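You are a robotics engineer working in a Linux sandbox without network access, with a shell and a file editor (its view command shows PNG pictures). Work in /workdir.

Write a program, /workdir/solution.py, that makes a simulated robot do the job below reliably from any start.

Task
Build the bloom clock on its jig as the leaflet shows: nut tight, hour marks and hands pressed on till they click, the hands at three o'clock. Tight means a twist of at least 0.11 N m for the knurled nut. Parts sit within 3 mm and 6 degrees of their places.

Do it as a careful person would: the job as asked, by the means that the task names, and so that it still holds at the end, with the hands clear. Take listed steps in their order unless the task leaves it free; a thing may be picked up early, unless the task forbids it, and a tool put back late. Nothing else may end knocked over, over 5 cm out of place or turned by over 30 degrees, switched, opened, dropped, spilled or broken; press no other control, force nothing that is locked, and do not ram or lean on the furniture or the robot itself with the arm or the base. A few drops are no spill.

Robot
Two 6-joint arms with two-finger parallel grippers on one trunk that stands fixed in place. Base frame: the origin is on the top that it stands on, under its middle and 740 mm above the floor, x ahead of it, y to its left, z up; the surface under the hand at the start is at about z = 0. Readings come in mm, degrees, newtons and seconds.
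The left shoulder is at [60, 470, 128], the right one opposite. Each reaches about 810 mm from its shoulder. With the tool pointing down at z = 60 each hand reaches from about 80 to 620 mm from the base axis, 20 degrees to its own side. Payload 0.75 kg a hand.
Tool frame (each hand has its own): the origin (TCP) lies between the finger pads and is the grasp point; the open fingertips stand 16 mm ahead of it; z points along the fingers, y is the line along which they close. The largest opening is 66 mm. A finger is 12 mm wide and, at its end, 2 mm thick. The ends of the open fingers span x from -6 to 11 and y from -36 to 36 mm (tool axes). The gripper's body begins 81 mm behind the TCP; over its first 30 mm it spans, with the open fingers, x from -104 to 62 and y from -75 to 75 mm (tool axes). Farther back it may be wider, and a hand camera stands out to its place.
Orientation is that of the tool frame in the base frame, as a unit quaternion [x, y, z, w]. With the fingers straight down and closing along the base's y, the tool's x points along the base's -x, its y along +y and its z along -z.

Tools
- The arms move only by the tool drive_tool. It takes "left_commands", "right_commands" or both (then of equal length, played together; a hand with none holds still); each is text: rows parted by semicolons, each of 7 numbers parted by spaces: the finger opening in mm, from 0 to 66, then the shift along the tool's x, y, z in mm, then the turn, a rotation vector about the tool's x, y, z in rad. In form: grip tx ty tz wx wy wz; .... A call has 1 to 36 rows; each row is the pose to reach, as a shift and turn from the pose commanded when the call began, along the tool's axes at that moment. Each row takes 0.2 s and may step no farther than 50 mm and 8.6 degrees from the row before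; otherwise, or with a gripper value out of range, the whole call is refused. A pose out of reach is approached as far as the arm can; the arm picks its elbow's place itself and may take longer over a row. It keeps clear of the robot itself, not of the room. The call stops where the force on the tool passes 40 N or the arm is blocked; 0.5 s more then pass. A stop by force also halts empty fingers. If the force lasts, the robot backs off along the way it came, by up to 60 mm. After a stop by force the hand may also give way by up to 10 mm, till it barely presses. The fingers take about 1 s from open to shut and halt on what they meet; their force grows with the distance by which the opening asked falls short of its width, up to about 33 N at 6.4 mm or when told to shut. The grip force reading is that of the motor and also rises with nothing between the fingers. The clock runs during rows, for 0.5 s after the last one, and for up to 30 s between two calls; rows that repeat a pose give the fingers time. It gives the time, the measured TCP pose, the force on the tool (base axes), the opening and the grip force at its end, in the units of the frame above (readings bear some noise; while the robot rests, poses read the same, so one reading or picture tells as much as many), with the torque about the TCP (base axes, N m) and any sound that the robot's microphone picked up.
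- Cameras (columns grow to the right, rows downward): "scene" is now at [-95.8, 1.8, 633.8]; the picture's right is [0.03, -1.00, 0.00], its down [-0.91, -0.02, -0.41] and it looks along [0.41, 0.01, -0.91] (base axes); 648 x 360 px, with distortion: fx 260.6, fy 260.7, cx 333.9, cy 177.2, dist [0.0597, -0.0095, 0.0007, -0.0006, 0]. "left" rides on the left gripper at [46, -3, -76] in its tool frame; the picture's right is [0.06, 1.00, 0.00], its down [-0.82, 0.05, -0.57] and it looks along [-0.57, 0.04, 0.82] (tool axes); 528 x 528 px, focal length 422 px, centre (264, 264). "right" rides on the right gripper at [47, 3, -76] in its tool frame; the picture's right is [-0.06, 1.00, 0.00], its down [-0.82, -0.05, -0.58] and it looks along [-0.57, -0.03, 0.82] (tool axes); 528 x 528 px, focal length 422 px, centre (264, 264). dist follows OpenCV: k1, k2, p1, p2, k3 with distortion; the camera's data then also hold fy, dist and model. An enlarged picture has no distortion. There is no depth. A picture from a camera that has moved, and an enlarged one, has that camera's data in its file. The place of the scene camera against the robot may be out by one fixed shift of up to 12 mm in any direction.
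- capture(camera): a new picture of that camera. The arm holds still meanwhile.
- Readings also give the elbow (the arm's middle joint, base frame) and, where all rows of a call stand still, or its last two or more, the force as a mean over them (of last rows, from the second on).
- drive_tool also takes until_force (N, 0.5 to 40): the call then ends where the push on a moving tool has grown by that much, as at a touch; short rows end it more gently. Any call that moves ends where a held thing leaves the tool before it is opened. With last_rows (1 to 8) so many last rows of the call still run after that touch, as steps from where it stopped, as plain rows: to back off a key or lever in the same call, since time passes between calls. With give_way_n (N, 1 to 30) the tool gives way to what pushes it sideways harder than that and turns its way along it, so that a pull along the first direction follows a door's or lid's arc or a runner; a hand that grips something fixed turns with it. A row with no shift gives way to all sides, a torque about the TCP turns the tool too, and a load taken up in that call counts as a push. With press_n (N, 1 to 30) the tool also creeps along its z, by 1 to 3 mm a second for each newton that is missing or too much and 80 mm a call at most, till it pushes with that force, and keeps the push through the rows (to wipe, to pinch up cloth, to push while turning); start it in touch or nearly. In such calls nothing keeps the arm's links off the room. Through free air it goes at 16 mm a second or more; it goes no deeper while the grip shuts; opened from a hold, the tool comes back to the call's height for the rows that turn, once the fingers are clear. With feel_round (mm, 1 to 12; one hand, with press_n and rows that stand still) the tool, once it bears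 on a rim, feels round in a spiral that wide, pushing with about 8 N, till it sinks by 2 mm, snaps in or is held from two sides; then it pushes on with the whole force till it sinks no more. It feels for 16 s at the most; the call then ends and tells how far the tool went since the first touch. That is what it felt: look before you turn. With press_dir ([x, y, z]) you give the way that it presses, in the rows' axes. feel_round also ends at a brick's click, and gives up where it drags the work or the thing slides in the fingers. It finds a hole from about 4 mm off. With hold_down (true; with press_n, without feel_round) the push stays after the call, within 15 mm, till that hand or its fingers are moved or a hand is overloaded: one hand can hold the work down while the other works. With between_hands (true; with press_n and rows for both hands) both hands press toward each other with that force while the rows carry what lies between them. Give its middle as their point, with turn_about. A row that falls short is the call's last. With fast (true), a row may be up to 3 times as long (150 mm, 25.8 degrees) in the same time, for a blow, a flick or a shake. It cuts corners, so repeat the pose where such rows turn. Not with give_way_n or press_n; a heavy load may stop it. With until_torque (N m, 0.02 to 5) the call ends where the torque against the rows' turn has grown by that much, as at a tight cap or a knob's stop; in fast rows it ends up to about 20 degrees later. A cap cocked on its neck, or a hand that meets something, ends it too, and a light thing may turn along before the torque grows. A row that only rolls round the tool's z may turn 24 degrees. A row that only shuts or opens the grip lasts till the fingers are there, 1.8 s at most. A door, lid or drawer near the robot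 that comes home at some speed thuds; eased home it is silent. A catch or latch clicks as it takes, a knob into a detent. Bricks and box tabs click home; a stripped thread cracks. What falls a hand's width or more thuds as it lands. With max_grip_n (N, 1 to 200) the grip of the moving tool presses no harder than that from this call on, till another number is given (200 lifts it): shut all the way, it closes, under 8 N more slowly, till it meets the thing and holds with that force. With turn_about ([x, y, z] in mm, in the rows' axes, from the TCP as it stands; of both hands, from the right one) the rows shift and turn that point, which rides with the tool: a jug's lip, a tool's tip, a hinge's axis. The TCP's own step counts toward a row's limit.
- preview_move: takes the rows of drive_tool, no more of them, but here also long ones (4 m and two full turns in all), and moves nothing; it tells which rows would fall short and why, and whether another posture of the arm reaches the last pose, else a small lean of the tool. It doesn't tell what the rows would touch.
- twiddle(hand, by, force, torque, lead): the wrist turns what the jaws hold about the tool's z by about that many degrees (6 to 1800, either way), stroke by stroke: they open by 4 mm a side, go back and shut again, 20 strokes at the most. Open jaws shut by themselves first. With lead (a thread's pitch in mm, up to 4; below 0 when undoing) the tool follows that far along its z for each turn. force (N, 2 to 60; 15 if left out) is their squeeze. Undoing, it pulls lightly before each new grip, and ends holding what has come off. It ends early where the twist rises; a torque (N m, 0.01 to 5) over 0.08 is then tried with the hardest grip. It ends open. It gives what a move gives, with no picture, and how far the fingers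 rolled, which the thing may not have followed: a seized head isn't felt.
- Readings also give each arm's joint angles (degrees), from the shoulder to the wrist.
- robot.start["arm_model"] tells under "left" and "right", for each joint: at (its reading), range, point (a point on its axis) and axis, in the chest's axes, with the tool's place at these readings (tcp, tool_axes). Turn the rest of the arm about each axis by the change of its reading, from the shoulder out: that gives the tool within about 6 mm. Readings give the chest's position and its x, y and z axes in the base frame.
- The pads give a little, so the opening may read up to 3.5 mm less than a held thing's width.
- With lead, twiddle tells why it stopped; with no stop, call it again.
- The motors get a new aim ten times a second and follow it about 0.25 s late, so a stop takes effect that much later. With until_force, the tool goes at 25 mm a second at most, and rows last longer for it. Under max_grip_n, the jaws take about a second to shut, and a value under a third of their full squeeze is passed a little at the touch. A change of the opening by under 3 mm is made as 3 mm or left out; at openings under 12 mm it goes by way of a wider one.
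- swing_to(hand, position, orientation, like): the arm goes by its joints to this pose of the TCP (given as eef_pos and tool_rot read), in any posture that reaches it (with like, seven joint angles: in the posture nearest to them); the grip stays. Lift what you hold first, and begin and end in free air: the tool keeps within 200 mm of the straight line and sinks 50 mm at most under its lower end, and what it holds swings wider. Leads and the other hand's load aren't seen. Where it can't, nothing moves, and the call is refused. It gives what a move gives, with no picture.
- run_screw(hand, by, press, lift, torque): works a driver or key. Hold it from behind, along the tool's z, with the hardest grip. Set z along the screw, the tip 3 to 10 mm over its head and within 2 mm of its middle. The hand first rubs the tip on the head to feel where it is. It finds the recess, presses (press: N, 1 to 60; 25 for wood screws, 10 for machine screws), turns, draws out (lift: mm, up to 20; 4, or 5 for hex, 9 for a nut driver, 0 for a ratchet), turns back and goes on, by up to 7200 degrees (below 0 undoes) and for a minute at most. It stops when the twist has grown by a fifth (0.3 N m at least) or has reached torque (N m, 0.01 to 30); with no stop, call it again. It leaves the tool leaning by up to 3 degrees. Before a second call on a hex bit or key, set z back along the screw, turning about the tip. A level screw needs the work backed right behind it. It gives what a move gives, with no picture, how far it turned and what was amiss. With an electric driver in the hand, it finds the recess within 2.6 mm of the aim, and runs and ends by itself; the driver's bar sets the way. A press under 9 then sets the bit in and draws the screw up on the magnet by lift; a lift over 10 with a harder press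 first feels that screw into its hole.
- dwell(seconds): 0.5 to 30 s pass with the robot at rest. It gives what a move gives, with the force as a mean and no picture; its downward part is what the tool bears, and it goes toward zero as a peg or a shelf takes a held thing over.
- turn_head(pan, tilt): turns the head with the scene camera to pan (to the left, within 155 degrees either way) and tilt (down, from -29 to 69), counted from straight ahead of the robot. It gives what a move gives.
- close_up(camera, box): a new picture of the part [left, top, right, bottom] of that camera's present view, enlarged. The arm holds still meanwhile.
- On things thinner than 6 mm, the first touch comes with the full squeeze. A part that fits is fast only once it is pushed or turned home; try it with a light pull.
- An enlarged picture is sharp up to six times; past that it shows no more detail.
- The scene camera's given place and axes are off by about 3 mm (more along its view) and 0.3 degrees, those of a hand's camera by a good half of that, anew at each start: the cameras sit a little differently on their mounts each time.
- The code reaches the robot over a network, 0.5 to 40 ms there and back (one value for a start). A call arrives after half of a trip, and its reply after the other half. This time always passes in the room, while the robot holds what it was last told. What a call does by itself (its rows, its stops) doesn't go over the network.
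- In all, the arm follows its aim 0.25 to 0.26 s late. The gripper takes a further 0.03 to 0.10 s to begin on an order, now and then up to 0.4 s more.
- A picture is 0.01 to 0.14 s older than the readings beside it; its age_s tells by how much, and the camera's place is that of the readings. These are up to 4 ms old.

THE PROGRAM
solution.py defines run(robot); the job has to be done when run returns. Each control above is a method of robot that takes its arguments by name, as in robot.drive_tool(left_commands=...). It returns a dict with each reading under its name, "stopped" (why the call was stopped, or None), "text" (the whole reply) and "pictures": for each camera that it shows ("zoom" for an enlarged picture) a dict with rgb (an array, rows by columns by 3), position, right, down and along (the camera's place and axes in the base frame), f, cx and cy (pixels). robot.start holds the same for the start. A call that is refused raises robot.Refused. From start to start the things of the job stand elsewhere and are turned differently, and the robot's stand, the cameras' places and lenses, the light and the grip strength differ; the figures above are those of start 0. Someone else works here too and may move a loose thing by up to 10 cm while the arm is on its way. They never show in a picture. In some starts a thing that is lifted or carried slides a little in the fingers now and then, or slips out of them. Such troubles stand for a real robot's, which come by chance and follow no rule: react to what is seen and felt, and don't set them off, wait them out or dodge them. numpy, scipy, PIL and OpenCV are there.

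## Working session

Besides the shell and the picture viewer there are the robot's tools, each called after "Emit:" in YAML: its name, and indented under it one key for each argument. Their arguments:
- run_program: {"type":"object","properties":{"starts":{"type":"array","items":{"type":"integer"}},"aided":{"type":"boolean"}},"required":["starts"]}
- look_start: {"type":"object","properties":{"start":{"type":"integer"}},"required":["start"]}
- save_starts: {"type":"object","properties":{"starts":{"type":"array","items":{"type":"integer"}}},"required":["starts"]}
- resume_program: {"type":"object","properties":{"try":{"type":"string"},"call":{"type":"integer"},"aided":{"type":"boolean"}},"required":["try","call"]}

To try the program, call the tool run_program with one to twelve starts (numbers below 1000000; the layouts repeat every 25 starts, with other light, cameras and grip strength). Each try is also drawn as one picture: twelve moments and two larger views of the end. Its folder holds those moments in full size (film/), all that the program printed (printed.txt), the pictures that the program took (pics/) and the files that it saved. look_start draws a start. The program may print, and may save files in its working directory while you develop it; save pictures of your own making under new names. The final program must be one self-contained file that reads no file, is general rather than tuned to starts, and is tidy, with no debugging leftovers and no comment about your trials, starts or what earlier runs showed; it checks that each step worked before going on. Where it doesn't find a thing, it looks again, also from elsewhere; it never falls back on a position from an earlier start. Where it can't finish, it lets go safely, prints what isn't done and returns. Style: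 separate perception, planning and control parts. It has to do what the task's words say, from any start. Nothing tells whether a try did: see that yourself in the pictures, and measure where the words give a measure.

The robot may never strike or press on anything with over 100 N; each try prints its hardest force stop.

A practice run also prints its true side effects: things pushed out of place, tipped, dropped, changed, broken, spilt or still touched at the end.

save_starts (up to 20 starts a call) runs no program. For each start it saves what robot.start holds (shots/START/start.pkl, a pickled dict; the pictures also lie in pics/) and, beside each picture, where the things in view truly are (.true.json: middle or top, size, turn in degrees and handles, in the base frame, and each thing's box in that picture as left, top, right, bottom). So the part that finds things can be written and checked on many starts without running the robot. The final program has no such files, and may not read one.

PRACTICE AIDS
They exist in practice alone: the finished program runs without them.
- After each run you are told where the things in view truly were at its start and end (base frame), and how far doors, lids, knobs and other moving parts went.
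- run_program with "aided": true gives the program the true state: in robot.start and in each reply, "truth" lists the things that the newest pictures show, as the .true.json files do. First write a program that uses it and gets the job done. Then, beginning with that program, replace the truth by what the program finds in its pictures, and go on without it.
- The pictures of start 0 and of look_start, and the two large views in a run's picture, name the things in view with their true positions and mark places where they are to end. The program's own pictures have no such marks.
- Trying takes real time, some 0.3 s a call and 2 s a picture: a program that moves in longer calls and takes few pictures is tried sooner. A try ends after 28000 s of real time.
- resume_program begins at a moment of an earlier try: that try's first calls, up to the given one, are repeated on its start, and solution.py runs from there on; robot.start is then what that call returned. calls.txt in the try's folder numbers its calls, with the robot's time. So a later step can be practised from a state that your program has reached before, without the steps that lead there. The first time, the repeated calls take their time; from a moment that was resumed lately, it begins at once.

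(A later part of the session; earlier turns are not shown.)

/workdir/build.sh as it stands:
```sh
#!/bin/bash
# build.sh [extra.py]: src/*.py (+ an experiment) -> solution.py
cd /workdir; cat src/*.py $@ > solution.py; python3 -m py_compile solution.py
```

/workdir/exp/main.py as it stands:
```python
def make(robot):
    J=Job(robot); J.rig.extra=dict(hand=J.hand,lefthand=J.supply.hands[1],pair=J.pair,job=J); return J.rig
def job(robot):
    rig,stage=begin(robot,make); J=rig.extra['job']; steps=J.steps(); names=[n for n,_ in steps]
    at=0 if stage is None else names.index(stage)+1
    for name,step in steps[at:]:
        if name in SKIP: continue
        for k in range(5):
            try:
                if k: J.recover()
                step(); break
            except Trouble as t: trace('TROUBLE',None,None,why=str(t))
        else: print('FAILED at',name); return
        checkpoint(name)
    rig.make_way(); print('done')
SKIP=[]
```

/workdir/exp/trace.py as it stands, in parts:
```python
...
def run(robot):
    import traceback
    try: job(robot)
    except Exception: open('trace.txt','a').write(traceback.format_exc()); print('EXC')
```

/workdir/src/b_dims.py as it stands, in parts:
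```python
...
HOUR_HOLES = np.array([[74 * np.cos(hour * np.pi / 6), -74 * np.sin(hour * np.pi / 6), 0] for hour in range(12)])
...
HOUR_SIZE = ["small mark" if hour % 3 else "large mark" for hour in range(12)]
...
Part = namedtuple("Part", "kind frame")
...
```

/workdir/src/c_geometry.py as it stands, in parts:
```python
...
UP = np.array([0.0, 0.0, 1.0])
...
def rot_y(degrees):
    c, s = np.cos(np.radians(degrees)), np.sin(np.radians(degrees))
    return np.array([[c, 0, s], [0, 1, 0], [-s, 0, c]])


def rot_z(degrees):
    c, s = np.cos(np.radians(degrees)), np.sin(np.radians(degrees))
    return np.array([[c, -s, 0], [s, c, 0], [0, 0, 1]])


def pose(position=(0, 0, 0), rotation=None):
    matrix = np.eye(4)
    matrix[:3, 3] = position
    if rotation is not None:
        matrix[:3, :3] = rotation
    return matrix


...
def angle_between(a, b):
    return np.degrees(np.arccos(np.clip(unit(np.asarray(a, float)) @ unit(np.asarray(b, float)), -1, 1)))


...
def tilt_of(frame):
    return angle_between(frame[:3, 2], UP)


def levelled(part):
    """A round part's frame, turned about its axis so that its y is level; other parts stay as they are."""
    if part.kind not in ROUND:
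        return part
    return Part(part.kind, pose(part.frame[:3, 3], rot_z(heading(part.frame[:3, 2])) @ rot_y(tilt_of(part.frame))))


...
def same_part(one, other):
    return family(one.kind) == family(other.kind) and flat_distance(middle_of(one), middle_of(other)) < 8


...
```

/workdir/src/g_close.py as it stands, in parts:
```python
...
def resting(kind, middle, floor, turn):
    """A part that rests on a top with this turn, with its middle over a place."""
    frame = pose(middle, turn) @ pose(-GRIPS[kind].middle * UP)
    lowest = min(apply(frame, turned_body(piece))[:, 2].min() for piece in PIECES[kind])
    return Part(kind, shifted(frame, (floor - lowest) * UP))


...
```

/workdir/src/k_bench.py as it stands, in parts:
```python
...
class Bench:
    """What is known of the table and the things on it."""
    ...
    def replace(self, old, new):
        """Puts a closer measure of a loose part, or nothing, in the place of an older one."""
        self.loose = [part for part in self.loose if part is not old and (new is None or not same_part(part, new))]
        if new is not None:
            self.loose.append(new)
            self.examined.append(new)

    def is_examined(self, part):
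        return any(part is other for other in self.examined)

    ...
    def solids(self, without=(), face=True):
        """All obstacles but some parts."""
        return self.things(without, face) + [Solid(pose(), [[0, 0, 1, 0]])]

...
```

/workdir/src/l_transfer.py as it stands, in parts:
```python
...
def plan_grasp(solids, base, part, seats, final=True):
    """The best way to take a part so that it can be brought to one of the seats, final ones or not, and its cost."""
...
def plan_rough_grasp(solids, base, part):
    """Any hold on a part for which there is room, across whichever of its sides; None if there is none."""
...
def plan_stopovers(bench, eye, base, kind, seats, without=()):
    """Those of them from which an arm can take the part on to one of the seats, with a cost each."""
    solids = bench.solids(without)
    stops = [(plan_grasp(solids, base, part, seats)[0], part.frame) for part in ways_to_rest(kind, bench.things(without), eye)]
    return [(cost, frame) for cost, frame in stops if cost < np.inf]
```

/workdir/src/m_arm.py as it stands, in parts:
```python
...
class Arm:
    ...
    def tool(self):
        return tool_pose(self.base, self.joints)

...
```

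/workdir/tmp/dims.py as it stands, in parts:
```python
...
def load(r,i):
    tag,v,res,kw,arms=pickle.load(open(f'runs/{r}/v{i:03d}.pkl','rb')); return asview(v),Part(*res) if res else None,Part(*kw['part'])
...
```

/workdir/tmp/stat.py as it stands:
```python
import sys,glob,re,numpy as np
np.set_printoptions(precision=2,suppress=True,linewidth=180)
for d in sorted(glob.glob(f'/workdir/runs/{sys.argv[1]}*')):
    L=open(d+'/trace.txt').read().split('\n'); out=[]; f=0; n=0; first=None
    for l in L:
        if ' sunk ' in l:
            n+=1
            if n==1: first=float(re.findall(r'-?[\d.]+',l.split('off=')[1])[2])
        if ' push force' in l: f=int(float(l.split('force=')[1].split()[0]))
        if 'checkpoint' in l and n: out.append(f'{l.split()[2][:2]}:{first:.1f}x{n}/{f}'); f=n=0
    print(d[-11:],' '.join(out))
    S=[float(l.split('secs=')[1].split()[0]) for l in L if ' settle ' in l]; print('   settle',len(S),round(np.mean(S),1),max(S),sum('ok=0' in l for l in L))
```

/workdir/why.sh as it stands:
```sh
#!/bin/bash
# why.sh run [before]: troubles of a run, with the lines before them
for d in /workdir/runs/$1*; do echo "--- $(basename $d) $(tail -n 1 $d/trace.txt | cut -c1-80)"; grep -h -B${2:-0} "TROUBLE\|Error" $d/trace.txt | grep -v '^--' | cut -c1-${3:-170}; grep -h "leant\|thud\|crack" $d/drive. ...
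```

```bash
cd /workdir; cut -c1-220 runs/037_start4/trace.txt; tail -n 22 runs/037_start4/drive.txt | cut -c1-200
```

```text
247 t=1093 seated hour hand [309.39 -59.25  74.39] tilt 0.0 [(0.91, 'ho', 0), (0.91, 'ho', 0), (0.91, 'ho', 0), (0.62, 'ho', 0)] d=[-0.2   0.01 -0.61] [ 0.    0.   -1.28]
248 t=1113 settle ok=1.0 secs=15.9 miss=[ 0.03 -0.78  0.13]
249 t=1116 turned h=-90.45 tq=[ 0.17  0.02 -0.08]
250 t=1117 turned h=-87.46 tq=[ 0.46 -0.13 -0.1 ]
251 t=1119 turned h=-84.29 tq=[-0.31 -0.02  0.01]
252 t=1125 seated hour hand [309.84 -58.52  74.41] tilt 0.0 [(0.95, 'ho', 0), (0.94, 'ho', 0), (0.94, 'ho', 0), (0.65, 'ho', 0)] d=[ 0.26  0.74 -0.59] [ 0.    0.   -0.12]
253 t=1136 settle ok=1.0 secs=6.8 miss=[0.23 0.   0.24]
254 t=1138 pull f=10.0 z=[311.02 -57.45  77.96] F=[-2.1 -3.5 -7.4]
255 t=1139 held hour hand [310.78 -57.57  77.82] tilt 2.2 [(0.9, 'ho', 2)] d=[-0.2  -0.12 -0.27] [-0.71 -2.2  -0.61]
256 t=1145 seated hour hand [309.95 -58.45  74.45] tilt 0.0 [(0.92, 'ho', 0), (0.92, 'ho', 0), (0.93, 'ho', 0), (0.65, 'ho', 0)] d=[ 0.37  0.81 -0.55] [ 0.   0.  -0.8]
257 t=1151 settle ok=1.0 secs=0.0 miss=[-0.25 -0.36 -4.14]
258 t=1152 tap off=[-0.1   0.15  0.42] opening=6.4
259 t=1155 push force=15.0 F=[ -7.3 -14.8   0.4] p=[310.14 -57.92  82.88]
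260 t=1157 push force=22.0 F=[-6.  -9.9  4.4] p=[310.22 -57.84  82.69]
261 t=1159 push force=28.0 F=[ -5.3 -11.5  -1.4] p=[310.17 -57.84  82.72]
Traceback (most recent call last):
  File "solution.py", line 2690, in run
    try: job(robot)
         ~~~^^^^^^^
  File "solution.py", line 2727, in job
    hand.tap(seen,c); trace('clicks',None,None,n=rig.link.clicks-c); hand.see_seated(part); rig.make_way()
    ~~~~~~~~^^^^^^^^
  File "solution.py", line 2172, in tap
    self.press(FINGER_CORNER, clicks, (15, 22, 28, 34))
    ~~~~~~~~~~^^^^^^^^^^^^^^^^^^^^^^^^^^^^^^^^^^^^^^^^^
  File "solution.py", line 2160, in press
    self.arm.push(point, force, 2.0)
    ~~~~~~~~~~~~~^^^^^^^^^^^^^^^^^^^
  File "solution.py", line 1790, in push
    self.drive([base + share * bias for share in (0.2, 0.4, 0.6, 0.8, 1, 1, 1, 0.5, 0)])
    ~~~~~~~~~~^^^^^^^^^^^^^^^^^^^^^^^^^^^^^^^^^^^^^^^^^^^^^^^^^^^^^^^^^^^^^^^^^^^^^^^^^^
  File "solution.py", line 1708, in drive
    drive_together({self: aims}, **options)
    ~~~~~~~~~~~~~~^^^^^^^^^^^^^^^^^^^^^^^^^
  File "solution.py", line 2635, in drive_together
    try: _drive(aims,**o)
         ~~~~~~^^^^^^^^^^
  File "solution.py", line 1841, in drive_together
    raise Stopped(f"an arm was stopped: {reply['stopped']}")
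<run_path>.Stopped: an arm was stopped: stopped in row 7 (right hand): the force on the tool passed its limit at 40 N (the readings are from after the stop); the commanded pose is now the measured one
1126.5 r n=6 [313.38 -56.1  123.14] q=[59.3 26.6 72.3 -0.6 81.   2.3] F=[ -4.7 -10.2  -5.3] op=25.6 gf=0.0  
1128.8 r n=8 [311.38 -55.06  98.48] q=[59.5 27.6 75.5 -0.5 76.9  2.3] F=[-4.5 -9.9 -3.6] op=25.6 gf=0.1  
1129.9 r n=3 [310.56 -55.18  93.56] q=[59.5 28.1 75.5 -0.4 76.9  2.6] F=[-1.9 -4.6 -2.9] op=25.6 gf=0.0  
1131.0 r n=3 [311.96 -55.58  93.75] q=[59.3 28.1 75.5 -0.3 76.7  2.8] F=[3.  5.7 2. ] op=25.6 gf=0.1  
1132.2 r n=3 [311.84 -55.88  94.05] q=[59.3 28.1 75.4 -0.4 77.   2.9] F=[ 1.5  3.3 -0.9] op=25.6 gf=0.1  
1133.3 r n=3 [312.16 -54.89  94.36] q=[59.4 28.3 75.  -0.4 77.2  2.9] F=[-5.3 -8.6 -3.8] op=25.6 gf=0.0  
1134.4 r n=3 [311.91 -55.63  91.12] q=[59.3 28.8 74.9 -0.4 77.5  2.8] F=[ 0.  -0.5 -2.1] op=25.6 gf=0.1  
1135.6 r n=3 [311.71 -55.44  92.71] q=[59.3 28.6 74.9 -0.3 77.6  2.8] F=[3.1 5.7 0.4] op=25.6 gf=0.0  
1136.7 r n=2 [311.91 -55.54  92.81] q=[59.3 28.6 74.8 -0.3 77.6  2.8] F=[ 3.6  6.8 -0.8] op=12.8 gf=33.3  
1138.4 r n=6 [312.83 -54.41  96.28] q=[59.3 28.6 74.2 -0.4 78.   2.8] F=[-2.1 -3.5 -7.4] op=12.8 gf=33.1  
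1139.1 r n=1 [312.82 -54.4   96.4 ] q=[59.3 28.7 74.  -0.4 78.2  2.9] F=[-0.1 -1.1 -2.8] op=12.8 gf=32.5  
1139.9 r n=1 [312.91 -54.53  98.19] q=[59.3 28.6 73.8 -0.5 78.6  3. ] F=[ -5.3 -11.1  -6. ] op=12.8 gf=32.8  
1141.0 r n=2 [312.02 -54.    98.55] q=[59.4 28.6 73.8 -0.2 78.6  3. ] F=[-1.2 -1.1 -1.2] op=21.6 gf=0.1  
1143.2 r n=8 [312.27 -53.39 126.65] q=[59.4 27.6 69.9 -0.2 83.3  2.8] F=[-3.2 -5.7 -3.4] op=21.6 gf=0.0  
1145.0 r n=6 [296.17 -82.69 155.29] q=[59.5 19.2 77.7 -0.6 83.  -0.6] F=[ 1.   2.7 -0.8] op=49.6 gf=0.0  
1148.8 r n=15 [309.01 -57.11 127.48] q=[ 62.9  27.7  70.   -8.3  85.  -71.3] F=[3.9 7.3 1.9] op=6.4 gf=0.0  
1150.9 r n=8 [309.62 -57.46 102.62] q=[ 62.7  28.7  73.3  -8.3  80.9 -70.7] F=[3.  3.1 0.1] op=6.4 gf=0.0  
1152.4 r n=5 [309.37 -57.49  98.9 ] q=[ 62.7  29.3  72.9  -8.3  81.2 -70.7] F=[ -5.7 -14.3  -1.1] op=6.4 gf=0.1  
1154.7 r n=9 [309.67 -57.09  98.91] q=[ 62.7  29.5  72.6  -8.3  81.5 -70.8] F=[ -7.3 -14.8   0.4] op=6.4 gf=0.1  
1157.1 r n=9 [309.77 -56.99  98.72] q=[ 62.7  29.6  72.5  -8.3  81.6 -70.8] F=[-6.  -9.9  4.4] op=6.4 gf=0.0  
1159.4 r n=9 [309.76 -56.96  98.76] q=[ 62.7  29.7  72.3  -8.1  81.8 -70.9] F=[ -5.3 -11.5  -1.4] op=6.4 gf=0.1  
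1162.0 r n=9 [309.74 -57.02  99.11] q=[ 62.6  29.8  72.1  -7.9  82.  -71. ] F=[-4.4 -8.2 -3. ] op=6.4 gf=0.1  ['stops so far: 1, the hardest at 40 N']
```

```bash
cd /workdir
sed -i 's/(15, 22, 28, 34))/(15, 22, 28))/' src/q_hand.py; grep checkpoint runs/036_start0/trace.txt | tail -n 2; grep "awkward" runs/036_start0/trace.txt | tail -n 2; ls ckpt | grep 036 | tail -n 70 | tr '\n' ' ' | cut -c1-1500
cat >> exp/dev.py <<'EOF'
def _fancy(x,memo):
    if isinstance(x,tuple) and x and isinstance(x[0],str) and x[0][:1]=='@':
        if x[2] not in memo: memo[x[2]]=globals()[x[0][1:]](*[_fancy(v,memo) for v in x[1]])
        return memo[x[2]]
    if isinstance(x,list): return [_fancy(v,memo) for v in x]
    if isinstance(x,dict): return {k:_fancy(v,memo) for k,v in x.items()}
    return x
def loadck(run,name):
    for f in glob.glob(f'/workdir/ckpt/{run.replace("_","_start")}_*.pkl'):
        ck=pickle.load(open(f,'rb'))
        if ck['name']==name:
            S=_fancy(ck['state'],{}); B=Bench(); B.__dict__.update(S['bench']); return B,S
EOF
cat > tmp/t.py <<'EOF'
exec(open('/workdir/exp/dev.py').read())
eye=np.array([-60,-20,640.])
B,S=loadck('036_0','small mark 7'); base=S['right']['base']
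for p in B.loose: print(p.kind,p.frame[:3,3],p.frame[:3,2],B.is_examined(p))
face=B.face; holes=[face@pose(HOUR_HOLES[h]-5*UP) for h in range(12) if HOUR_SIZE[h]=='small mark']
free=[(0,h) for h in holes if not any(same_part(Part('small mark',h),p) for p in B.fitted)]; print(len(free))
for p in B.loose:
    if p.kind=='small mark':
        t=time.time(); print('direct',plan_grasp(B.solids([p]),base,p,free)[0],time.time()-t)
        st=plan_stopovers(B,eye,base,p.kind,free,[p]); print(len(st),time.time()-t)
        c,g=plan_grasp(B.solids([p]),base,p,st,False); print('relay',c,time.time()-t)
        g=plan_rough_grasp(B.solids([p]),base,p); print('rough',g and (p.frame@g.tool,g.opening),time.time()-t)
B,S=loadck('036_7','hour hand'); base=S['right']['base']
seat=[(0,pose([*B.face[:2,3],83.3]))]; B.loose=[]
for h in range(0,360,45):
    p=Part('minute hand',pose([172,-538,0],rot_z(h))); t=time.time(); c,g=plan_grasp(B.solids([p]),base,p,seat); print(h,c,g and angle_between(g.tool[:3,2],-UP),round(time.time()-t,1),end='; ')
    st=plan_stopovers(B,eye,base,p.kind,seat,[p]); print(len(st),plan_grasp(B.solids([p]),base,p,st,False)[0],round(time.time()-t,1))
EOF
python3 tmp/t.py
```

```text
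== checkpoint small mark 6 call 799 t=922.4
== checkpoint small mark 7 call 849 t=974.8
277 t=1284 awkward p=[ 313.15 -158.45   14.  ] axis=[ 0.  0. -1.]
286 t=1334 awkward p=[ 313.15 -158.45   14.  ] axis=[ 0.  0. -1.]
036_start0_121_153.3.pkl 036_start0_165_195.2.pkl 036_start0_214_248.5.pkl 036_start0_253_285.7.pkl 036_start0_347_453.4.pkl 036_start0_361_503.0.pkl 036_start0_405_542.9.pkl 036_start0_444_583.5.pkl 036_start0_494_632.6.pkl 036_start0_545_685.8.pkl 036_start0_585_722.5.pkl 036_start0_637_772.7.pkl 036_start0_677_808.6.pkl 036_start0_718_846.2.pkl 036_start0_757_882.3.pkl 036_start0_799_922.4.pkl 036_start0_79_109.8.pkl 036_start0_82_114.0.pkl 036_start0_849_974.8.pkl 036_start2_119_148.8.pkl 036_start2_160_188.0.pkl 036_start2_78_100.8.pkl 036_start2_81_105.1.pkl 036_start4_125_163.1.pkl 036_start4_175_212.5.pkl 036_start4_225_266.4.pkl 036_start4_292_326.2.pkl 036_start4_395_493.3.pkl 036_start4_409_544.1.pkl 036_start4_451_583.4.pkl 036_start4_488_618.5.pkl 036_start4_534_663.9.pkl 036_start4_579_708.1.pkl 036_start4_618_745.3.pkl 036_start4_657_781.6.pkl 036_start4_699_822.8.pkl 036_start4_745_867.5.pkl 036_start4_787_909.5.pkl 036_start4_81_113.3.pkl 036_start4_828_951.6.pkl 036_start4_84_117.6.pkl 036_start4_866_989.7.pkl 036_start4_910_1041.9.pkl 036_start4_951_1086.9.pkl 036_start4_991_1128.5.pkl 036_start7_1020_1220.4.pkl 036_start7_123_167.0.pkl 036_start7_163_206.8.pkl 036_start7_208_255.3.pkl 036_start7_247_295.1.pkl 036_start7_332_451.8.pkl 036_start7_346_502.3.pkl 036_start7_387_539.7.pkl 036_start7_431_582.9.pkl 036_start7_472_622.3.pkl 036_start7_524_682.0.pkl 036_start7_633_818.7.pkl 036_start7_689_874.8.pkl 036_start7_736_921.5.pkl 036_start7_779_962.5.pkl 0
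minute hand [ 206.37 -408.27    0.  ] [0. 0. 1.] False
hour hand [ 135.6  -305.63    0.  ] [0. 0. 1.] False
movement [330.44 -59.93  12.  ] [0. 0. 1.] False
small mark [ 310.88 -158.12    0.  ] [0. 0. 1.] False
1
direct 3.0063091572008966 1.3987853527069092
19 16.315733671188354
relay 5.671638434596854 20.6278395652771
rough (array([[   0.  ,    1.  ,    0.  ,  310.88],
       [   0.97,   -0.  ,    0.26, -165.6 ],
       [   0.26,    0.  ,   -0.97,   19.8 ],
       [   0.  ,    0.  ,    0.  ,    1.  ]]), np.float64(17.5)) 22.38269829750061
0 4.4696560136590335 17.999999999999986 1.8; 24 1.6926738063247493 15.5
45 8.742753895946507 39.0 2.0; 24 2.0702602355020767 15.6
90 4.055498703569513 17.999999999999986 2.1; 24 2.2157388406717815 15.1
135 4.187919123999478 17.999999999999986 2.2; 24 1.804467897491446 15.0
180 8.61154904137052 32.0 2.4; 24 1.531595208249191 15.5
225 1.5956953813325496 17.999999999999986 0.9; 24 1.3476202328287956 14.6
270 4.003824635188832 17.999999999999986 1.8; 24 1.366188122110775 14.9
315 inf None 2.7; 24 1.4378654571928517 15.9
```

```bash
cd /workdir; cat > tmp/t.py <<'EOF'
exec(open('/workdir/exp/dev.py').read())
eye=np.array([-60,-20,640.])
B,S=loadck('036_0','small mark 7'); base=S['right']['base']
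face=B.face; holes=[face@pose(HOUR_HOLES[h]-5*UP) for h in range(12) if HOUR_SIZE[h]=='small mark']
free=[(0,h) for h in holes if not any(same_part(Part('small mark',h),p) for p in B.fitted)]; B.loose=B.loose[:2]
st=plan_stopovers(B,eye,base,'small mark',free); print(len(st),[round(tilt_of(f)) for _,f in st])
for p in [levelled(Part('small mark',pose([313.15,-158.45,14],rot_y(180))))]+[resting('small mark',[313,-160.5,0],0,rot_z(w)@rot_y(t)) for t in (90,44) for w in (0,45,90,135,180,270)]+[resting('small mark',[250,-260.5,0],0,rot_y(180))]:
        t=time.time(); print(p.frame[:3,2],'direct',plan_grasp(B.solids([p]),base,p,free)[0],end=' ')
        c,g=plan_grasp(B.solids([p]),base,p,st,False); print('relay',round(c,1),end=' ')
        g=plan_rough_grasp(B.solids([p]),base,p); print('rough',g and ((p.frame@g.tool)[:3,1:3].T.ravel(),round(g.opening,1)),round(time.time()-t))
EOF
python3 tmp/t.py
```

```text
19 [0, 90, 90, 90, 90, 90, 90, 0, 90, 90, 90, 90, 0, 90, 90, 90, 90, 90, 90]
[ 0.  0. -1.] direct inf relay 20.2 rough (array([ 1.  , -0.  ,  0.  ,  0.  ,  0.26, -0.97]), np.float64(17.5)) 3
[1. 0. 0.] direct inf relay inf rough (array([ 1.  , -0.  ,  0.  ,  0.  ,  0.26, -0.97]), np.float64(18.5)) 2
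[0.71 0.71 0.  ] direct inf relay inf rough (array([ 1.  , -0.  , -0.  ,  0.  ,  0.26, -0.97]), np.float64(19.3)) 1
[0. 1. 0.] direct inf relay 11.7 rough (array([ 1.  , -0.  ,  0.  ,  0.  ,  0.26, -0.97]), np.float64(17.5)) 3
[-0.71  0.71  0.  ] direct inf relay inf rough (array([ 1.  , -0.  , -0.  ,  0.  ,  0.26, -0.97]), np.float64(19.3)) 3
[-1.  0.  0.] direct inf relay inf rough (array([ 1.  , -0.  ,  0.  ,  0.  ,  0.26, -0.97]), np.float64(18.5)) 2
[-0. -1.  0.] direct 10.847976807364372 relay 10.8 rough (array([ 1.  , -0.  ,  0.  ,  0.  ,  0.26, -0.97]), np.float64(17.5)) 3
[0.69 0.   0.72] direct inf relay inf rough (array([ 1.  , -0.  , -0.  ,  0.  ,  0.26, -0.97]), np.float64(19.3)) 3
[0.49 0.49 0.72] direct inf relay inf rough (array([ 1.  , -0.  , -0.  ,  0.  ,  0.26, -0.97]), np.float64(19.7)) 2
[0.   0.69 0.72] direct 10.260064424199685 relay 11.2 rough (array([ 1.  , -0.  ,  0.  ,  0.  ,  0.26, -0.97]), np.float64(17.5)) 3
[-0.49  0.49  0.72] direct inf relay inf rough (array([ 1.  , -0.  , -0.  ,  0.  ,  0.26, -0.97]), np.float64(19.7)) 3
[-0.69  0.    0.72] direct inf relay inf rough (array([ 1.  , -0.  ,  0.  ,  0.  ,  0.26, -0.97]), np.float64(19.3)) 3
[-0.   -0.69  0.72] direct 3.431926943271018 relay 4.8 rough (array([ 1.  , -0.  ,  0.  ,  0.  ,  0.26, -0.97]), np.float64(17.5)) 2
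[ 0.  0. -1.] direct inf relay 17.9 rough (array([-0.77,  0.64,  0.  ,  0.  ,  0.  , -1.  ]), np.float64(17.5)) 2
```

```bash
cd /workdir; ./build.sh exp/trace.py exp/main.py
```

```text
(no output)
```

Emit:
run_program:
  starts: [0,1,2,3,5,6,7,8]

```text
start 0: the program ran to its end; ended at 1499 s after 1162 calls; force stops 0; side effects: none; picture: runs/038_start0/film.png
truly, at the start (base frame, mm): clock movement middle [197.0, -165.0, 25.0], turned 7.0 degrees; rubber washer middle [353.0, -357.0, 23.0], turned -90.0 degrees; painted clock face middle [250.0, 177.0, 48.0], turned -124.0 degrees; knurled nut middle [252.0, -284.0, 5.0], turned -14.0 degrees; large hour mark middle [427.0, -141.0, 7.0], turned -92.0 degrees; small hour mark middle [233.0, -239.0, 7.0], turned -153.0 degrees; large hour mark middle [454.0, -228.0, 7.0], turned -1.0 degrees; small hour mark middle [317.0, -283.0, 14.0], turned -90.0 degrees; small hour mark middle [269.0, -338.0, 7.0], turned -66.0 degrees; large hour mark middle [494.0, -352.0, 7.0], turned 22.0 degrees; small hour mark middle [272.0, -184.0, 7.0], turned 124.0 degrees; small hour mark middle [353.0, -247.0, 14.0], turned -90.0 degrees; large hour mark middle [389.0, -319.0, 14.0], turned -90.0 degrees; small hour mark middle [353.0, -283.0, 14.0], turned -90.0 degrees; small hour mark middle [466.0, -282.0, 7.0], turned -144.0 degrees; hour hand middle [148.0, -296.0, 4.0], turned 35.0 degrees
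truly, at the end (base frame, mm): clock movement middle [308.0, -59.0, 65.0], turned 0.0 degrees; painted clock face middle [309.0, -60.0, 62.0], turned -90.0 degrees; knurled nut middle [308.0, -59.0, 69.0], turned 12.0 degrees; large hour mark middle [309.0, 14.0, 67.0], turned -107.0 degrees; small hour mark middle [346.0, 4.0, 67.0], turned 23.0 degrees; small hour mark middle [373.0, -97.0, 67.0], turned -168.0 degrees; large hour mark middle [383.0, -60.0, 67.0], turned 15.0 degrees; small hour mark middle [244.0, -97.0, 67.0], turned -61.0 degrees; small hour mark middle [272.0, 4.0, 67.0], turned -110.0 degrees; large hour mark middle [235.0, -60.0, 67.0], turned 97.0 degrees; small hour mark middle [373.0, -23.0, 67.0], turned 65.0 degrees; small hour mark middle [271.0, -124.0, 67.0], turned -75.0 degrees; large hour mark middle [308.0, -134.0, 67.0], turned -59.0 degrees; small hour mark middle [345.0, -124.0, 67.0], turned -75.0 degrees; small hour mark middle [245.0, -23.0, 67.0], turned -98.0 degrees; hour hand middle [309.0, -79.0, 79.0], turned -90.0 degrees
FAILED at minute hand

start 1: the program ran to its end; ended at 1105 s after 934 calls; force stops 0; side effects: none; picture: runs/038_start1/film.png
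truly, at the start (base frame, mm): clock movement middle [36.0, -197.0, 25.0], turned -160.0 degrees; rubber washer middle [353.0, -357.0, 23.0], turned -90.0 degrees; painted clock face middle [205.0, 142.0, 48.0], turned -56.0 degrees; knurled nut middle [173.0, -243.0, 5.0], turned 27.0 degrees; large hour mark middle [447.0, -119.0, 7.0], turned -62.0 degrees; small hour mark middle [262.0, -184.0, 7.0], turned -146.0 degrees; small hour mark middle [317.0, -247.0, 14.0], turned -90.0 degrees; large hour mark middle [445.0, -179.0, 7.0], turned -120.0 degrees; small hour mark middle [317.0, -283.0, 14.0], turned -90.0 degrees; small hour mark middle [317.0, -319.0, 14.0], turned -90.0 degrees; large hour mark middle [460.0, -295.0, 7.0], turned 121.0 degrees; small hour mark middle [465.0, -82.0, 7.0], turned -26.0 degrees; small hour mark middle [455.0, -256.0, 7.0], turned 30.0 degrees; large hour mark middle [562.0, -337.0, 7.0], turned -180.0 degrees; small hour mark middle [353.0, -283.0, 14.0], turned -90.0 degrees; small hour mark middle [463.0, -350.0, 7.0], turned 152.0 degrees
truly, at the end (base frame, mm): clock movement middle [308.0, -60.0, 65.0], turned -180.0 degrees; painted clock face middle [309.0, -60.0, 62.0], turned -90.0 degrees; knurled nut middle [308.0, -60.0, 69.0], turned 24.0 degrees; large hour mark middle [309.0, 14.0, 67.0], turned -64.0 degrees; small hour mark middle [272.0, 4.0, 67.0], turned 167.0 degrees; small hour mark middle [245.0, -22.0, 67.0], turned -59.0 degrees; large hour mark middle [383.0, -60.0, 67.0], turned -90.0 degrees; small hour mark middle [372.0, -97.0, 67.0], turned -75.0 degrees; small hour mark middle [244.0, -96.0, 67.0], turned -61.0 degrees; large hour mark middle [235.0, -59.0, 67.0], turned 166.0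 degrees; small hour mark middle [346.0, 4.0, 67.0], turned -15.0 degrees; small hour mark middle [373.0, -23.0, 67.0], turned 58.0 degrees; large hour mark middle [308.0, -134.0, 67.0], turned -16.0 degrees; small hour mark middle [271.0, -124.0, 67.0], turned -61.0 degrees; small hour mark middle [345.0, -124.0, 67.0], turned -175.0 degrees; hour hand middle [308.0, -80.0, 79.0], turned -91.0 degrees
done

start 2: the program ran to its end; ended at 1124 s after 930 calls; force stops 0; side effects: ck mark8 is still touched; picture: runs/038_start2/film.png
truly, at the start (base frame, mm): clock movement middle [414.0, 36.0, 25.0], turned -70.0 degrees; rubber washer middle [353.0, -357.0, 23.0], turned -90.0 degrees; painted clock face middle [304.0, 209.0, 48.0], turned -69.0 degrees; knurled nut middle [92.0, -225.0, 5.0], turned -154.0 degrees; large hour mark middle [405.0, -166.0, 7.0], turned 31.0 degrees; small hour mark middle [180.0, -190.0, 7.0], turned -84.0 degrees; small hour mark middle [317.0, -247.0, 14.0], turned -90.0 degrees; large hour mark middle [389.0, -247.0, 14.0], turned -90.0 degrees; small hour mark middle [153.0, -310.0, 7.0], turned 129.0 degrees; small hour mark middle [179.0, -375.0, 7.0], turned -74.0 degrees; large hour mark middle [389.0, -283.0, 14.0], turned -90.0 degrees; small hour mark middle [245.0, -208.0, 7.0], turned -110.0 degrees; small hour mark middle [268.0, -261.0, 7.0], turned -171.0 degrees; large hour mark middle [459.0, -382.0, 7.0], turned -31.0 degrees; small hour mark middle [353.0, -283.0, 14.0], turned -90.0 degrees; small hour mark middle [285.0, -294.0, 6.0], turned -92.0 degrees
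truly, at the end (base frame, mm): painted clock face middle [308.0, -60.0, 62.0], turned -95.0 degrees; small hour mark middle [241.0, -91.0, 67.0], turned -76.0 degrees; large hour mark middle [381.0, -67.0, 67.0], turned -96.0 degrees; small hour mark middle [277.0, 7.0, 67.0], turned 17.0 degrees; small hour mark middle [247.0, -18.0, 67.0], turned -124.0 degrees; small hour mark middle [375.0, -29.0, 67.0], turned -56.0 degrees; small hour mark middle [370.0, -2.0, 87.0], turned -4.0 degrees; large hour mark middle [234.0, -54.0, 67.0], turned 55.0 degrees; small hour mark middle [265.0, -121.0, 67.0], turned 71.0 degrees; hour hand middle [173.0, -245.0, 4.0], turned 41.0 degrees; minute hand middle [250.0, -468.0, 4.0], turned 113.0 degrees; face rest middle [304.0, 209.0, 23.0], turned -69.0 degrees; leaflet middle [589.0, -133.0, 133.0], turned -89.0 degrees; oak frame strip middle [312.0, 359.0, 11.0], turned 180.0 degrees; oak frame strip middle [308.0, 411.0, 11.0], turned -1.0 degrees; pin holder middle [351.0, -284.0, 13.0], turned -90.0 degrees
FAILED at small mark 8

start 3: the program ran to its end; ended at 1069 s after 974 calls; force stops 0; side effects: none; picture: runs/038_start3/film.png
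truly, at the start (base frame, mm): clock movement middle [188.0, -145.0, 25.0], turned -64.0 degrees; rubber washer middle [403.0, -357.0, 23.0], turned -90.0 degrees; painted clock face middle [311.0, 137.0, 48.0], turned -78.0 degrees; knurled nut middle [170.0, -266.0, 5.0], turned 155.0 degrees; large hour mark middle [484.0, -268.0, 7.0], turned -4.0 degrees; small hour mark middle [367.0, -247.0, 14.0], turned -90.0 degrees; large hour mark middle [439.0, -247.0, 14.0], turned -90.0 degrees; small hour mark middle [289.0, -257.0, 7.0], turned -180.0 degrees; large hour mark middle [485.0, -361.0, 7.0], turned 96.0 degrees; large hour mark middle [439.0, -319.0, 14.0], turned -90.0 degrees; small hour mark middle [320.0, -194.0, 7.0], turned 43.0 degrees; small hour mark middle [403.0, -319.0, 14.0], turned -90.0 degrees; hour hand middle [211.0, -318.0, 4.0], turned -35.0 degrees; minute hand middle [232.0, -512.0, 4.0], turned -26.0 degrees; oak frame strip middle [362.0, 463.0, 11.0], turned -179.0 degrees; oak frame strip middle [358.0, 515.0, 11.0], turned 0.0 degrees
truly, at the end (base frame, mm): clock movement middle [357.0, -61.0, 65.0], turned -90.0 degrees; painted clock face middle [357.0, -60.0, 62.0], turned -88.0 degrees; knurled nut middle [357.0, -61.0, 69.0], turned 135.0 degrees; large hour mark middle [354.0, 14.0, 67.0], turned 73.0 degrees; small hour mark middle [392.0, 5.0, 67.0], turned 52.0 degrees; large hour mark middle [431.0, -57.0, 67.0], turned -28.0 degrees; small hour mark middle [292.0, -25.0, 67.0], turned -161.0 degrees; large hour mark middle [360.0, -134.0, 67.0], turned 127.0 degrees; small hour mark middle [318.0, 3.0, 67.0], turned -106.0 degrees; small hour mark middle [423.0, -94.0, 67.0], turned -59.0 degrees; large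 hour mark middle [283.0, -63.0, 67.0], turned -44.0 degrees; small hour mark middle [420.0, -21.0, 67.0], turned -15.0 degrees; hour hand middle [358.0, -81.0, 79.0], turned -89.0 degrees; minute hand middle [387.0, -60.0, 87.0], turned -90.0 degrees; oak frame strip middle [362.0, 359.0, 11.0], turned -180.0 degrees; oak frame strip middle [358.0, 411.0, 11.0], turned -1.0 degrees
done

start 5: the program ran to its end; ended at 1261 s after 1081 calls; force stops 0; side effects: none; picture: runs/038_start5/film.png
truly, at the start (base frame, mm): clock movement middle [207.0, -222.0, 25.0], turned 57.0 degrees; rubber washer middle [353.0, -357.0, 23.0], turned -90.0 degrees; painted clock face middle [336.0, 132.0, 48.0], turned -79.0 degrees; knurled nut middle [216.0, -328.0, 5.0], turned -103.0 degrees; large hour mark middle [390.0, -183.0, 8.0], turned 37.0 degrees; small hour mark middle [317.0, -211.0, 14.0], turned -90.0 degrees; small hour mark middle [240.0, -150.0, 7.0], turned 120.0 degrees; large hour mark middle [389.0, -247.0, 14.0], turned -90.0 degrees; small hour mark middle [167.0, -307.0, 7.0], turned 114.0 degrees; small hour mark middle [317.0, -319.0, 14.0], turned -90.0 degrees; large hour mark middle [440.0, -235.0, 7.0], turned -5.0 degrees; small hour mark middle [425.0, -80.0, 7.0], turned -168.0 degrees; small hour mark middle [162.0, -136.0, 7.0], turned 15.0 degrees; large hour mark middle [437.0, -327.0, 7.0], turned -46.0 degrees; small hour mark middle [353.0, -283.0, 14.0], turned -90.0 degrees; small hour mark middle [353.0, -319.0, 14.0], turned -90.0 degrees
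truly, at the end (base frame, mm): clock movement middle [308.0, -60.0, 65.0], turned 0.0 degrees; painted clock face middle [309.0, -59.0, 62.0], turned -91.0 degrees; knurled nut middle [308.0, -60.0, 69.0], turned -89.0 degrees; large hour mark middle [310.0, 15.0, 67.0], turned 60.0 degrees; small hour mark middle [372.0, -97.0, 67.0], turned -92.0 degrees; small hour mark middle [373.0, -23.0, 67.0], turned 135.0 degrees; large hour mark middle [307.0, -133.0, 67.0], turned -64.0 degrees; small hour mark middle [245.0, -21.0, 67.0], turned -155.0 degrees; small hour mark middle [344.0, -124.0, 67.0], turned -76.0 degrees; large hour mark middle [383.0, -61.0, 67.0], turned 8.0 degrees; small hour mark middle [347.0, 4.0, 67.0], turned 100.0 degrees; small hour mark middle [273.0, 5.0, 67.0], turned 26.0 degrees; large hour mark middle [235.0, -58.0, 67.0], turned 13.0 degrees; small hour mark middle [244.0, -95.0, 67.0], turned -64.0 degrees; small hour mark middle [270.0, -123.0, 67.0], turned -61.0 degrees; hour hand middle [308.0, -80.0, 79.0], turned -90.0 degrees
done

start 6: the program ran to its end; ended at 1120 s after 987 calls; force stops 0; side effects: none; picture: runs/038_start6/film.png
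truly, at the start (base frame, mm): clock movement middle [183.0, -356.0, 25.0], turned -70.0 degrees; rubber washer middle [403.0, -407.0, 23.0], turned -90.0 degrees; painted clock face middle [403.0, 158.0, 48.0], turned -77.0 degrees; knurled nut middle [240.0, -239.0, 5.0], turned -91.0 degrees; large hour mark middle [503.0, -145.0, 7.0], turned 57.0 degrees; small hour mark middle [253.0, -192.0, 7.0], turned 171.0 degrees; small hour mark middle [309.0, -236.0, 7.0], turned -80.0 degrees; large hour mark middle [439.0, -297.0, 14.0], turned -90.0 degrees; small hour mark middle [335.0, -316.0, 6.0], turned 91.0 degrees; small hour mark middle [367.0, -369.0, 14.0], turned -90.0 degrees; large hour mark middle [512.0, -289.0, 7.0], turned -76.0 degrees; small hour mark middle [437.0, -260.0, 14.0], turned -164.0 degrees; large hour mark middle [544.0, -376.0, 7.0], turned 50.0 degrees; small hour mark middle [403.0, -333.0, 14.0], turned -90.0 degrees; small hour mark middle [403.0, -369.0, 14.0], turned -90.0 degrees; hour hand middle [291.0, -336.0, 4.0], turned -170.0 degrees
truly, at the end (base frame, mm): clock movement middle [358.0, -110.0, 65.0], turned 0.0 degrees; painted clock face middle [357.0, -110.0, 62.0], turned -90.0 degrees; knurled nut middle [358.0, -110.0, 69.0], turned -116.0 degrees; large hour mark middle [431.0, -110.0, 67.0], turned 84.0 degrees; small hour mark middle [395.0, -46.0, 67.0], turned -131.0 degrees; small hour mark middle [293.0, -146.0, 67.0], turned -67.0 degrees; large hour mark middle [283.0, -109.0, 67.0], turned -64.0 degrees; small hour mark middle [320.0, -174.0, 67.0], turned -70.0 degrees; small hour mark middle [294.0, -72.0, 67.0], turned -46.0 degrees; large hour mark middle [358.0, -36.0, 67.0], turned -46.0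 degrees; small hour mark middle [321.0, -45.0, 67.0], turned -135.0 degrees; small hour mark middle [422.0, -73.0, 67.0], turned 8.0 degrees; large hour mark middle [357.0, -184.0, 67.0], turned 78.0 degrees; hour hand middle [357.0, -130.0, 79.0], turned -92.0 degrees; minute hand middle [387.0, -111.0, 87.0], turned -91.0 degrees; oak frame strip middle [358.0, 361.0, 11.0], turned -1.0 degrees
done

start 7: the program ran to its end; ended at 1288 s after 1120 calls; force stops 1, the hardest at 56 N; side effects: none; picture: runs/038_start7/film.png
truly, at the start (base frame, mm): clock movement middle [488.0, -173.0, 25.0], turned -78.0 degrees; rubber washer middle [403.0, -407.0, 23.0], turned -90.0 degrees; painted clock face middle [346.0, 81.0, 48.0], turned -92.0 degrees; knurled nut middle [175.0, -279.0, 5.0], turned -37.0 degrees; large hour mark middle [506.0, -285.0, 7.0], turned -97.0 degrees; small hour mark middle [367.0, -261.0, 14.0], turned -90.0 degrees; small hour mark middle [296.0, -239.0, 7.0], turned 34.0 degrees; large hour mark middle [272.0, -196.0, 7.0], turned 148.0 degrees; small hour mark middle [318.0, -275.0, 7.0], turned -171.0 degrees; small hour mark middle [200.0, -427.0, 7.0], turned -81.0 degrees; large hour mark middle [468.0, -319.0, 8.0], turned 40.0 degrees; small hour mark middle [336.0, -213.0, 7.0], turned 109.0 degrees; small hour mark middle [403.0, -297.0, 14.0], turned -90.0 degrees; large hour mark middle [496.0, -359.0, 7.0], turned -16.0 degrees; small hour mark middle [251.0, -283.0, 7.0], turned 45.0 degrees; small hour mark middle [403.0, -369.0, 14.0], turned -90.0 degrees
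truly, at the end (base frame, mm): painted clock face middle [358.0, -111.0, 62.0], turned -90.0 degrees; knurled nut middle [357.0, -111.0, 69.0], turned -63.0 degrees; large hour mark middle [432.0, -110.0, 67.0], turned -67.0 degrees; small hour mark middle [395.0, -46.0, 67.0], turned -121.0 degrees; small hour mark middle [294.0, -74.0, 67.0], turned 48.0 degrees; large hour mark middle [358.0, -185.0, 67.0], turned 148.0 degrees; small hour mark middle [422.0, -147.0, 67.0], turned -155.0 degrees; small hour mark middle [395.0, -174.0, 67.0], turned -51.0 degrees; large hour mark middle [357.0, -37.0, 67.0], turned 106.0 degrees; small hour mark middle [294.0, -148.0, 67.0], turned -86.0 degrees; small hour mark middle [422.0, -73.0, 67.0], turned -106.0 degrees; large hour mark middle [284.0, -111.0, 67.0], turned 29.0 degrees; small hour mark middle [321.0, -175.0, 67.0], turned 45.0 degrees; small hour mark middle [321.0, -47.0, 67.0], turned -46.0 degrees; hour hand middle [358.0, -131.0, 79.0], turned -87.0 degrees; minute hand middle [184.0, -568.0, 4.0], turned -177.0 degrees
FAILED at minute hand

start 8: the program ran to its end; ended at 889 s after 715 calls; force stops 0; side effects: ck mark4 is still touched; picture: runs/038_start8/film.png
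truly, at the start (base frame, mm): clock movement middle [143.0, -185.0, 25.0], turned -144.0 degrees; rubber washer middle [353.0, -357.0, 23.0], turned -90.0 degrees; painted clock face middle [267.0, 205.0, 48.0], turned -125.0 degrees; knurled nut middle [152.0, -262.0, 5.0], turned 68.0 degrees; large hour mark middle [377.0, -161.0, 7.0], turned 170.0 degrees; small hour mark middle [130.0, -91.0, 7.0], turned 121.0 degrees; small hour mark middle [215.0, -178.0, 7.0], turned -140.0 degrees; large hour mark middle [389.0, -247.0, 14.0], turned -90.0 degrees; small hour mark middle [284.0, -307.0, 6.0], turned 89.0 degrees; small hour mark middle [258.0, -231.0, 7.0], turned -6.0 degrees; large hour mark middle [389.0, -283.0, 14.0], turned -90.0 degrees; small hour mark middle [200.0, -119.0, 7.0], turned 111.0 degrees; small hour mark middle [353.0, -247.0, 14.0], turned -90.0 degrees; large hour mark middle [389.0, -319.0, 14.0], turned -90.0 degrees; small hour mark middle [240.0, -270.0, 7.0], turned -121.0 degrees; small hour mark middle [353.0, -319.0, 14.0], turned -90.0 degrees
truly, at the end (base frame, mm): painted clock face middle [308.0, -59.0, 62.0], turned -89.0 degrees; large hour mark middle [307.0, 15.0, 67.0], turned 121.0 degrees; small hour mark middle [130.0, -91.0, 7.0], turned 121.0 degrees; small hour mark middle [215.0, -178.0, 7.0], turned -140.0 degrees; large hour mark middle [382.0, -58.0, 67.0], turned -106.0 degrees; small hour mark middle [372.0, -21.0, 71.0], turned 179.0 degrees; small hour mark middle [258.0, -231.0, 7.0], turned -6.0 degrees; small hour mark middle [200.0, -119.0, 7.0], turned 111.0 degrees; small hour mark middle [240.0, -270.0, 7.0], turned -121.0 degrees; minute hand middle [86.0, -315.0, 4.0], turned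 51.0 degrees; leaflet middle [580.0, -144.0, 133.0], turned -75.0 degrees; face rest middle [267.0, 205.0, 23.0], turned -125.0 degrees; pin holder middle [353.0, -283.0, 13.0], turned -90.0 degrees; oak frame strip middle [312.0, 359.0, 11.0], turned 180.0 degrees; oak frame strip middle [308.0, 411.0, 11.0], turned -1.0 degrees; oak frame strip middle [312.0, 463.0, 11.0], turned -179.0 degrees
FAILED at small mark 3
```

```bash
cd /workdir; ./why.sh 038 0 170; python3 tmp/stat.py 038
```

```text
--- 038_start0 324 t=1499 TROUBLE why=no minute hand can be taken
257 t=1209 TROUBLE why=a pose is out of reach
259 t=1215 TROUBLE why=there is no room to press from above
262 t=1220 TROUBLE why=the minute hand has not stayed in its place
293 t=1359 TROUBLE why=no minute hand can be taken
324 t=1499 TROUBLE why=no minute hand can be taken
--- 038_start1 == checkpoint minute hand call 933 t=1102.0
--- 038_start2 252 t=1124 TROUBLE why=an hour's hole is not to be seen
104 t=609 TROUBLE why=the large mark does not go into its place
240 t=1106 TROUBLE why=an hour's hole is not to be seen
243 t=1111 TROUBLE why=an hour's hole is not to be seen
246 t=1115 TROUBLE why=an hour's hole is not to be seen
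249 t=1119 TROUBLE why=an hour's hole is not to be seen
252 t=1124 TROUBLE why=an hour's hole is not to be seen
--- 038_start3 == checkpoint minute hand call 973 t=1066.1
--- 038_start5 == checkpoint minute hand call 1080 t=1257.4
  8 t=148 TROUBLE why=the movement has slipped
 17 t=187 TROUBLE why=the movement does not go into its place
 29 t=237 TROUBLE why=an arm was stopped: stopped in row 5 (right hand): the held thing left the tool; the commanded pose is now the measured one
 45 t=293 TROUBLE why=the washer does not go into its place
223 t=1000 TROUBLE why=the small mark is no longer where it was
286 t=1231 TROUBLE why=the minute hand has turned in the fingers
--- 038_start6 == checkpoint minute hand call 986 t=1116.5
--- 038_start7 272 t=1288 TROUBLE why=the minute hand is not between the fingers
251 t=1159 TROUBLE why=the minute hand is not between the fingers
256 t=1198 TROUBLE why=an arm was stopped: stopped in row 2 (right hand): the force on the tool passed its limit at 56 N (the readings are from after the stop); the comma
260 t=1213 TROUBLE why=the minute hand is no longer where it was
266 t=1248 TROUBLE why=the minute hand is not between the fingers
272 t=1288 TROUBLE why=the minute hand is not between the fingers
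--- 038_start8 174 t=889 TROUBLE why=the small mark does not go into its place
155 t=849 TROUBLE why=an hour's hole is not to be seen
158 t=853 TROUBLE why=an hour's hole is not to be seen
161 t=858 TROUBLE why=an hour's hole is not to be seen
164 t=862 TROUBLE why=an hour's hole is not to be seen
174 t=889 TROUBLE why=the small mark does not go into its place
/038_start0 mo:1.1x1/0 wa:1.2x1/0 nu:6.7x1/0 la:1.0x1/10 la:1.0x1/15 la:1.1x1/10 la:1.4x1/10 sm:1.0x1/10 sm:1.2x1/10 sm:1.3x1/10 sm:1.4x1/10 sm:0.9x1/10 sm:1.4x1/10 sm:1.5x1/10 sm:1.9x1/15 ho:1.1x1/15
   settle 47 3.5 18.0 1
/038_start1 mo:0.6x1/0 wa:1.1x1/0 nu:6.2x1/0 la:0.9x1/10 la:0.8x1/15 la:1.0x1/10 la:1.1x1/10 sm:4.0x2/10 sm:3.9x2/10 sm:1.4x1/10 sm:3.9x2/15 sm:1.1x1/10 sm:1.3x1/10 sm:1.3x1/15 sm:1.4x1/10 ho:1.4x1/10 mi:1.0x1/10
   settle 45 3.3 10.3 0
/038_start2 mo:-0.0x1/0 wa:3.0x2/0 nu:6.5x1/0 la:0.6x1/10 la:4.6x6/10 la:0.7x1/10 la:0.9x1/10 sm:4.2x3/10 sm:0.6x1/10 sm:0.8x1/10 sm:0.9x1/10 sm:3.0x2/15 sm:0.7x1/10 sm:0.7x1/10
   settle 42 3.7 12.7 0
/038_start3 mo:0.1x1/0 wa:1.7x2/0 nu:6.5x1/0 la:-0.8x1/10 la:1.0x1/10 la:1.6x1/10 la:0.8x1/10 sm:1.4x1/10 sm:1.0x1/10 sm:1.2x1/10 sm:1.8x1/10 sm:1.0x1/15 sm:1.1x1/10 sm:0.9x1/10 sm:1.0x1/10 ho:1.3x1/10 mi:0.5x1/10
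   settle 45 3.3 13.5 0
/038_start5 mo:11.9x6/0 wa:6.3x6/0 nu:6.4x1/0 la:0.9x1/10 la:-0.5x1/10 la:1.3x1/10 la:4.2x3/0 sm:0.8x1/10 sm:1.2x1/15 sm:1.0x1/10 sm:0.8x1/10 sm:1.0x1/10 sm:0.8x1/10 sm:1.3x1/10 sm:1.0x1/10 ho:1.2x1/10 mi:0.3x3/10
   settle 51 3.1 10.1 0
/038_start6 mo:0.8x1/0 wa:0.2x1/0 nu:6.3x1/0 la:0.7x1/10 la:1.1x1/10 la:0.8x1/15 la:1.0x1/15 sm:1.3x1/10 sm:1.3x1/10 sm:0.7x1/10 sm:0.9x1/10 sm:1.8x1/10 sm:1.4x1/10 sm:1.3x1/10 sm:1.3x1/15 ho:0.6x1/10 mi:0.2x1/10
   settle 45 4.3 13.7 0
/038_start7 mo:0.8x1/0 wa:0.8x1/0 nu:6.3x1/0 la:0.9x1/10 la:0.7x1/10 la:1.0x1/10 la:1.1x1/10 sm:1.9x1/15 sm:0.7x1/10 sm:1.3x1/10 sm:0.7x1/10 sm:3.6x2/10 sm:1.0x1/10 sm:1.1x1/10 sm:4.0x3/10 ho:4.4x5/15
   settle 48 5.2 18.5 6
/038_start8 mo:0.2x1/0 wa:-0.7x1/0 nu:6.2x1/0 la:1.0x1/15 la:0.2x1/10 la:0.8x1/10 la:0.9x1/15 sm:0.8x1/10 sm:1.2x1/10
   settle 30 4.6 11.4 0
```

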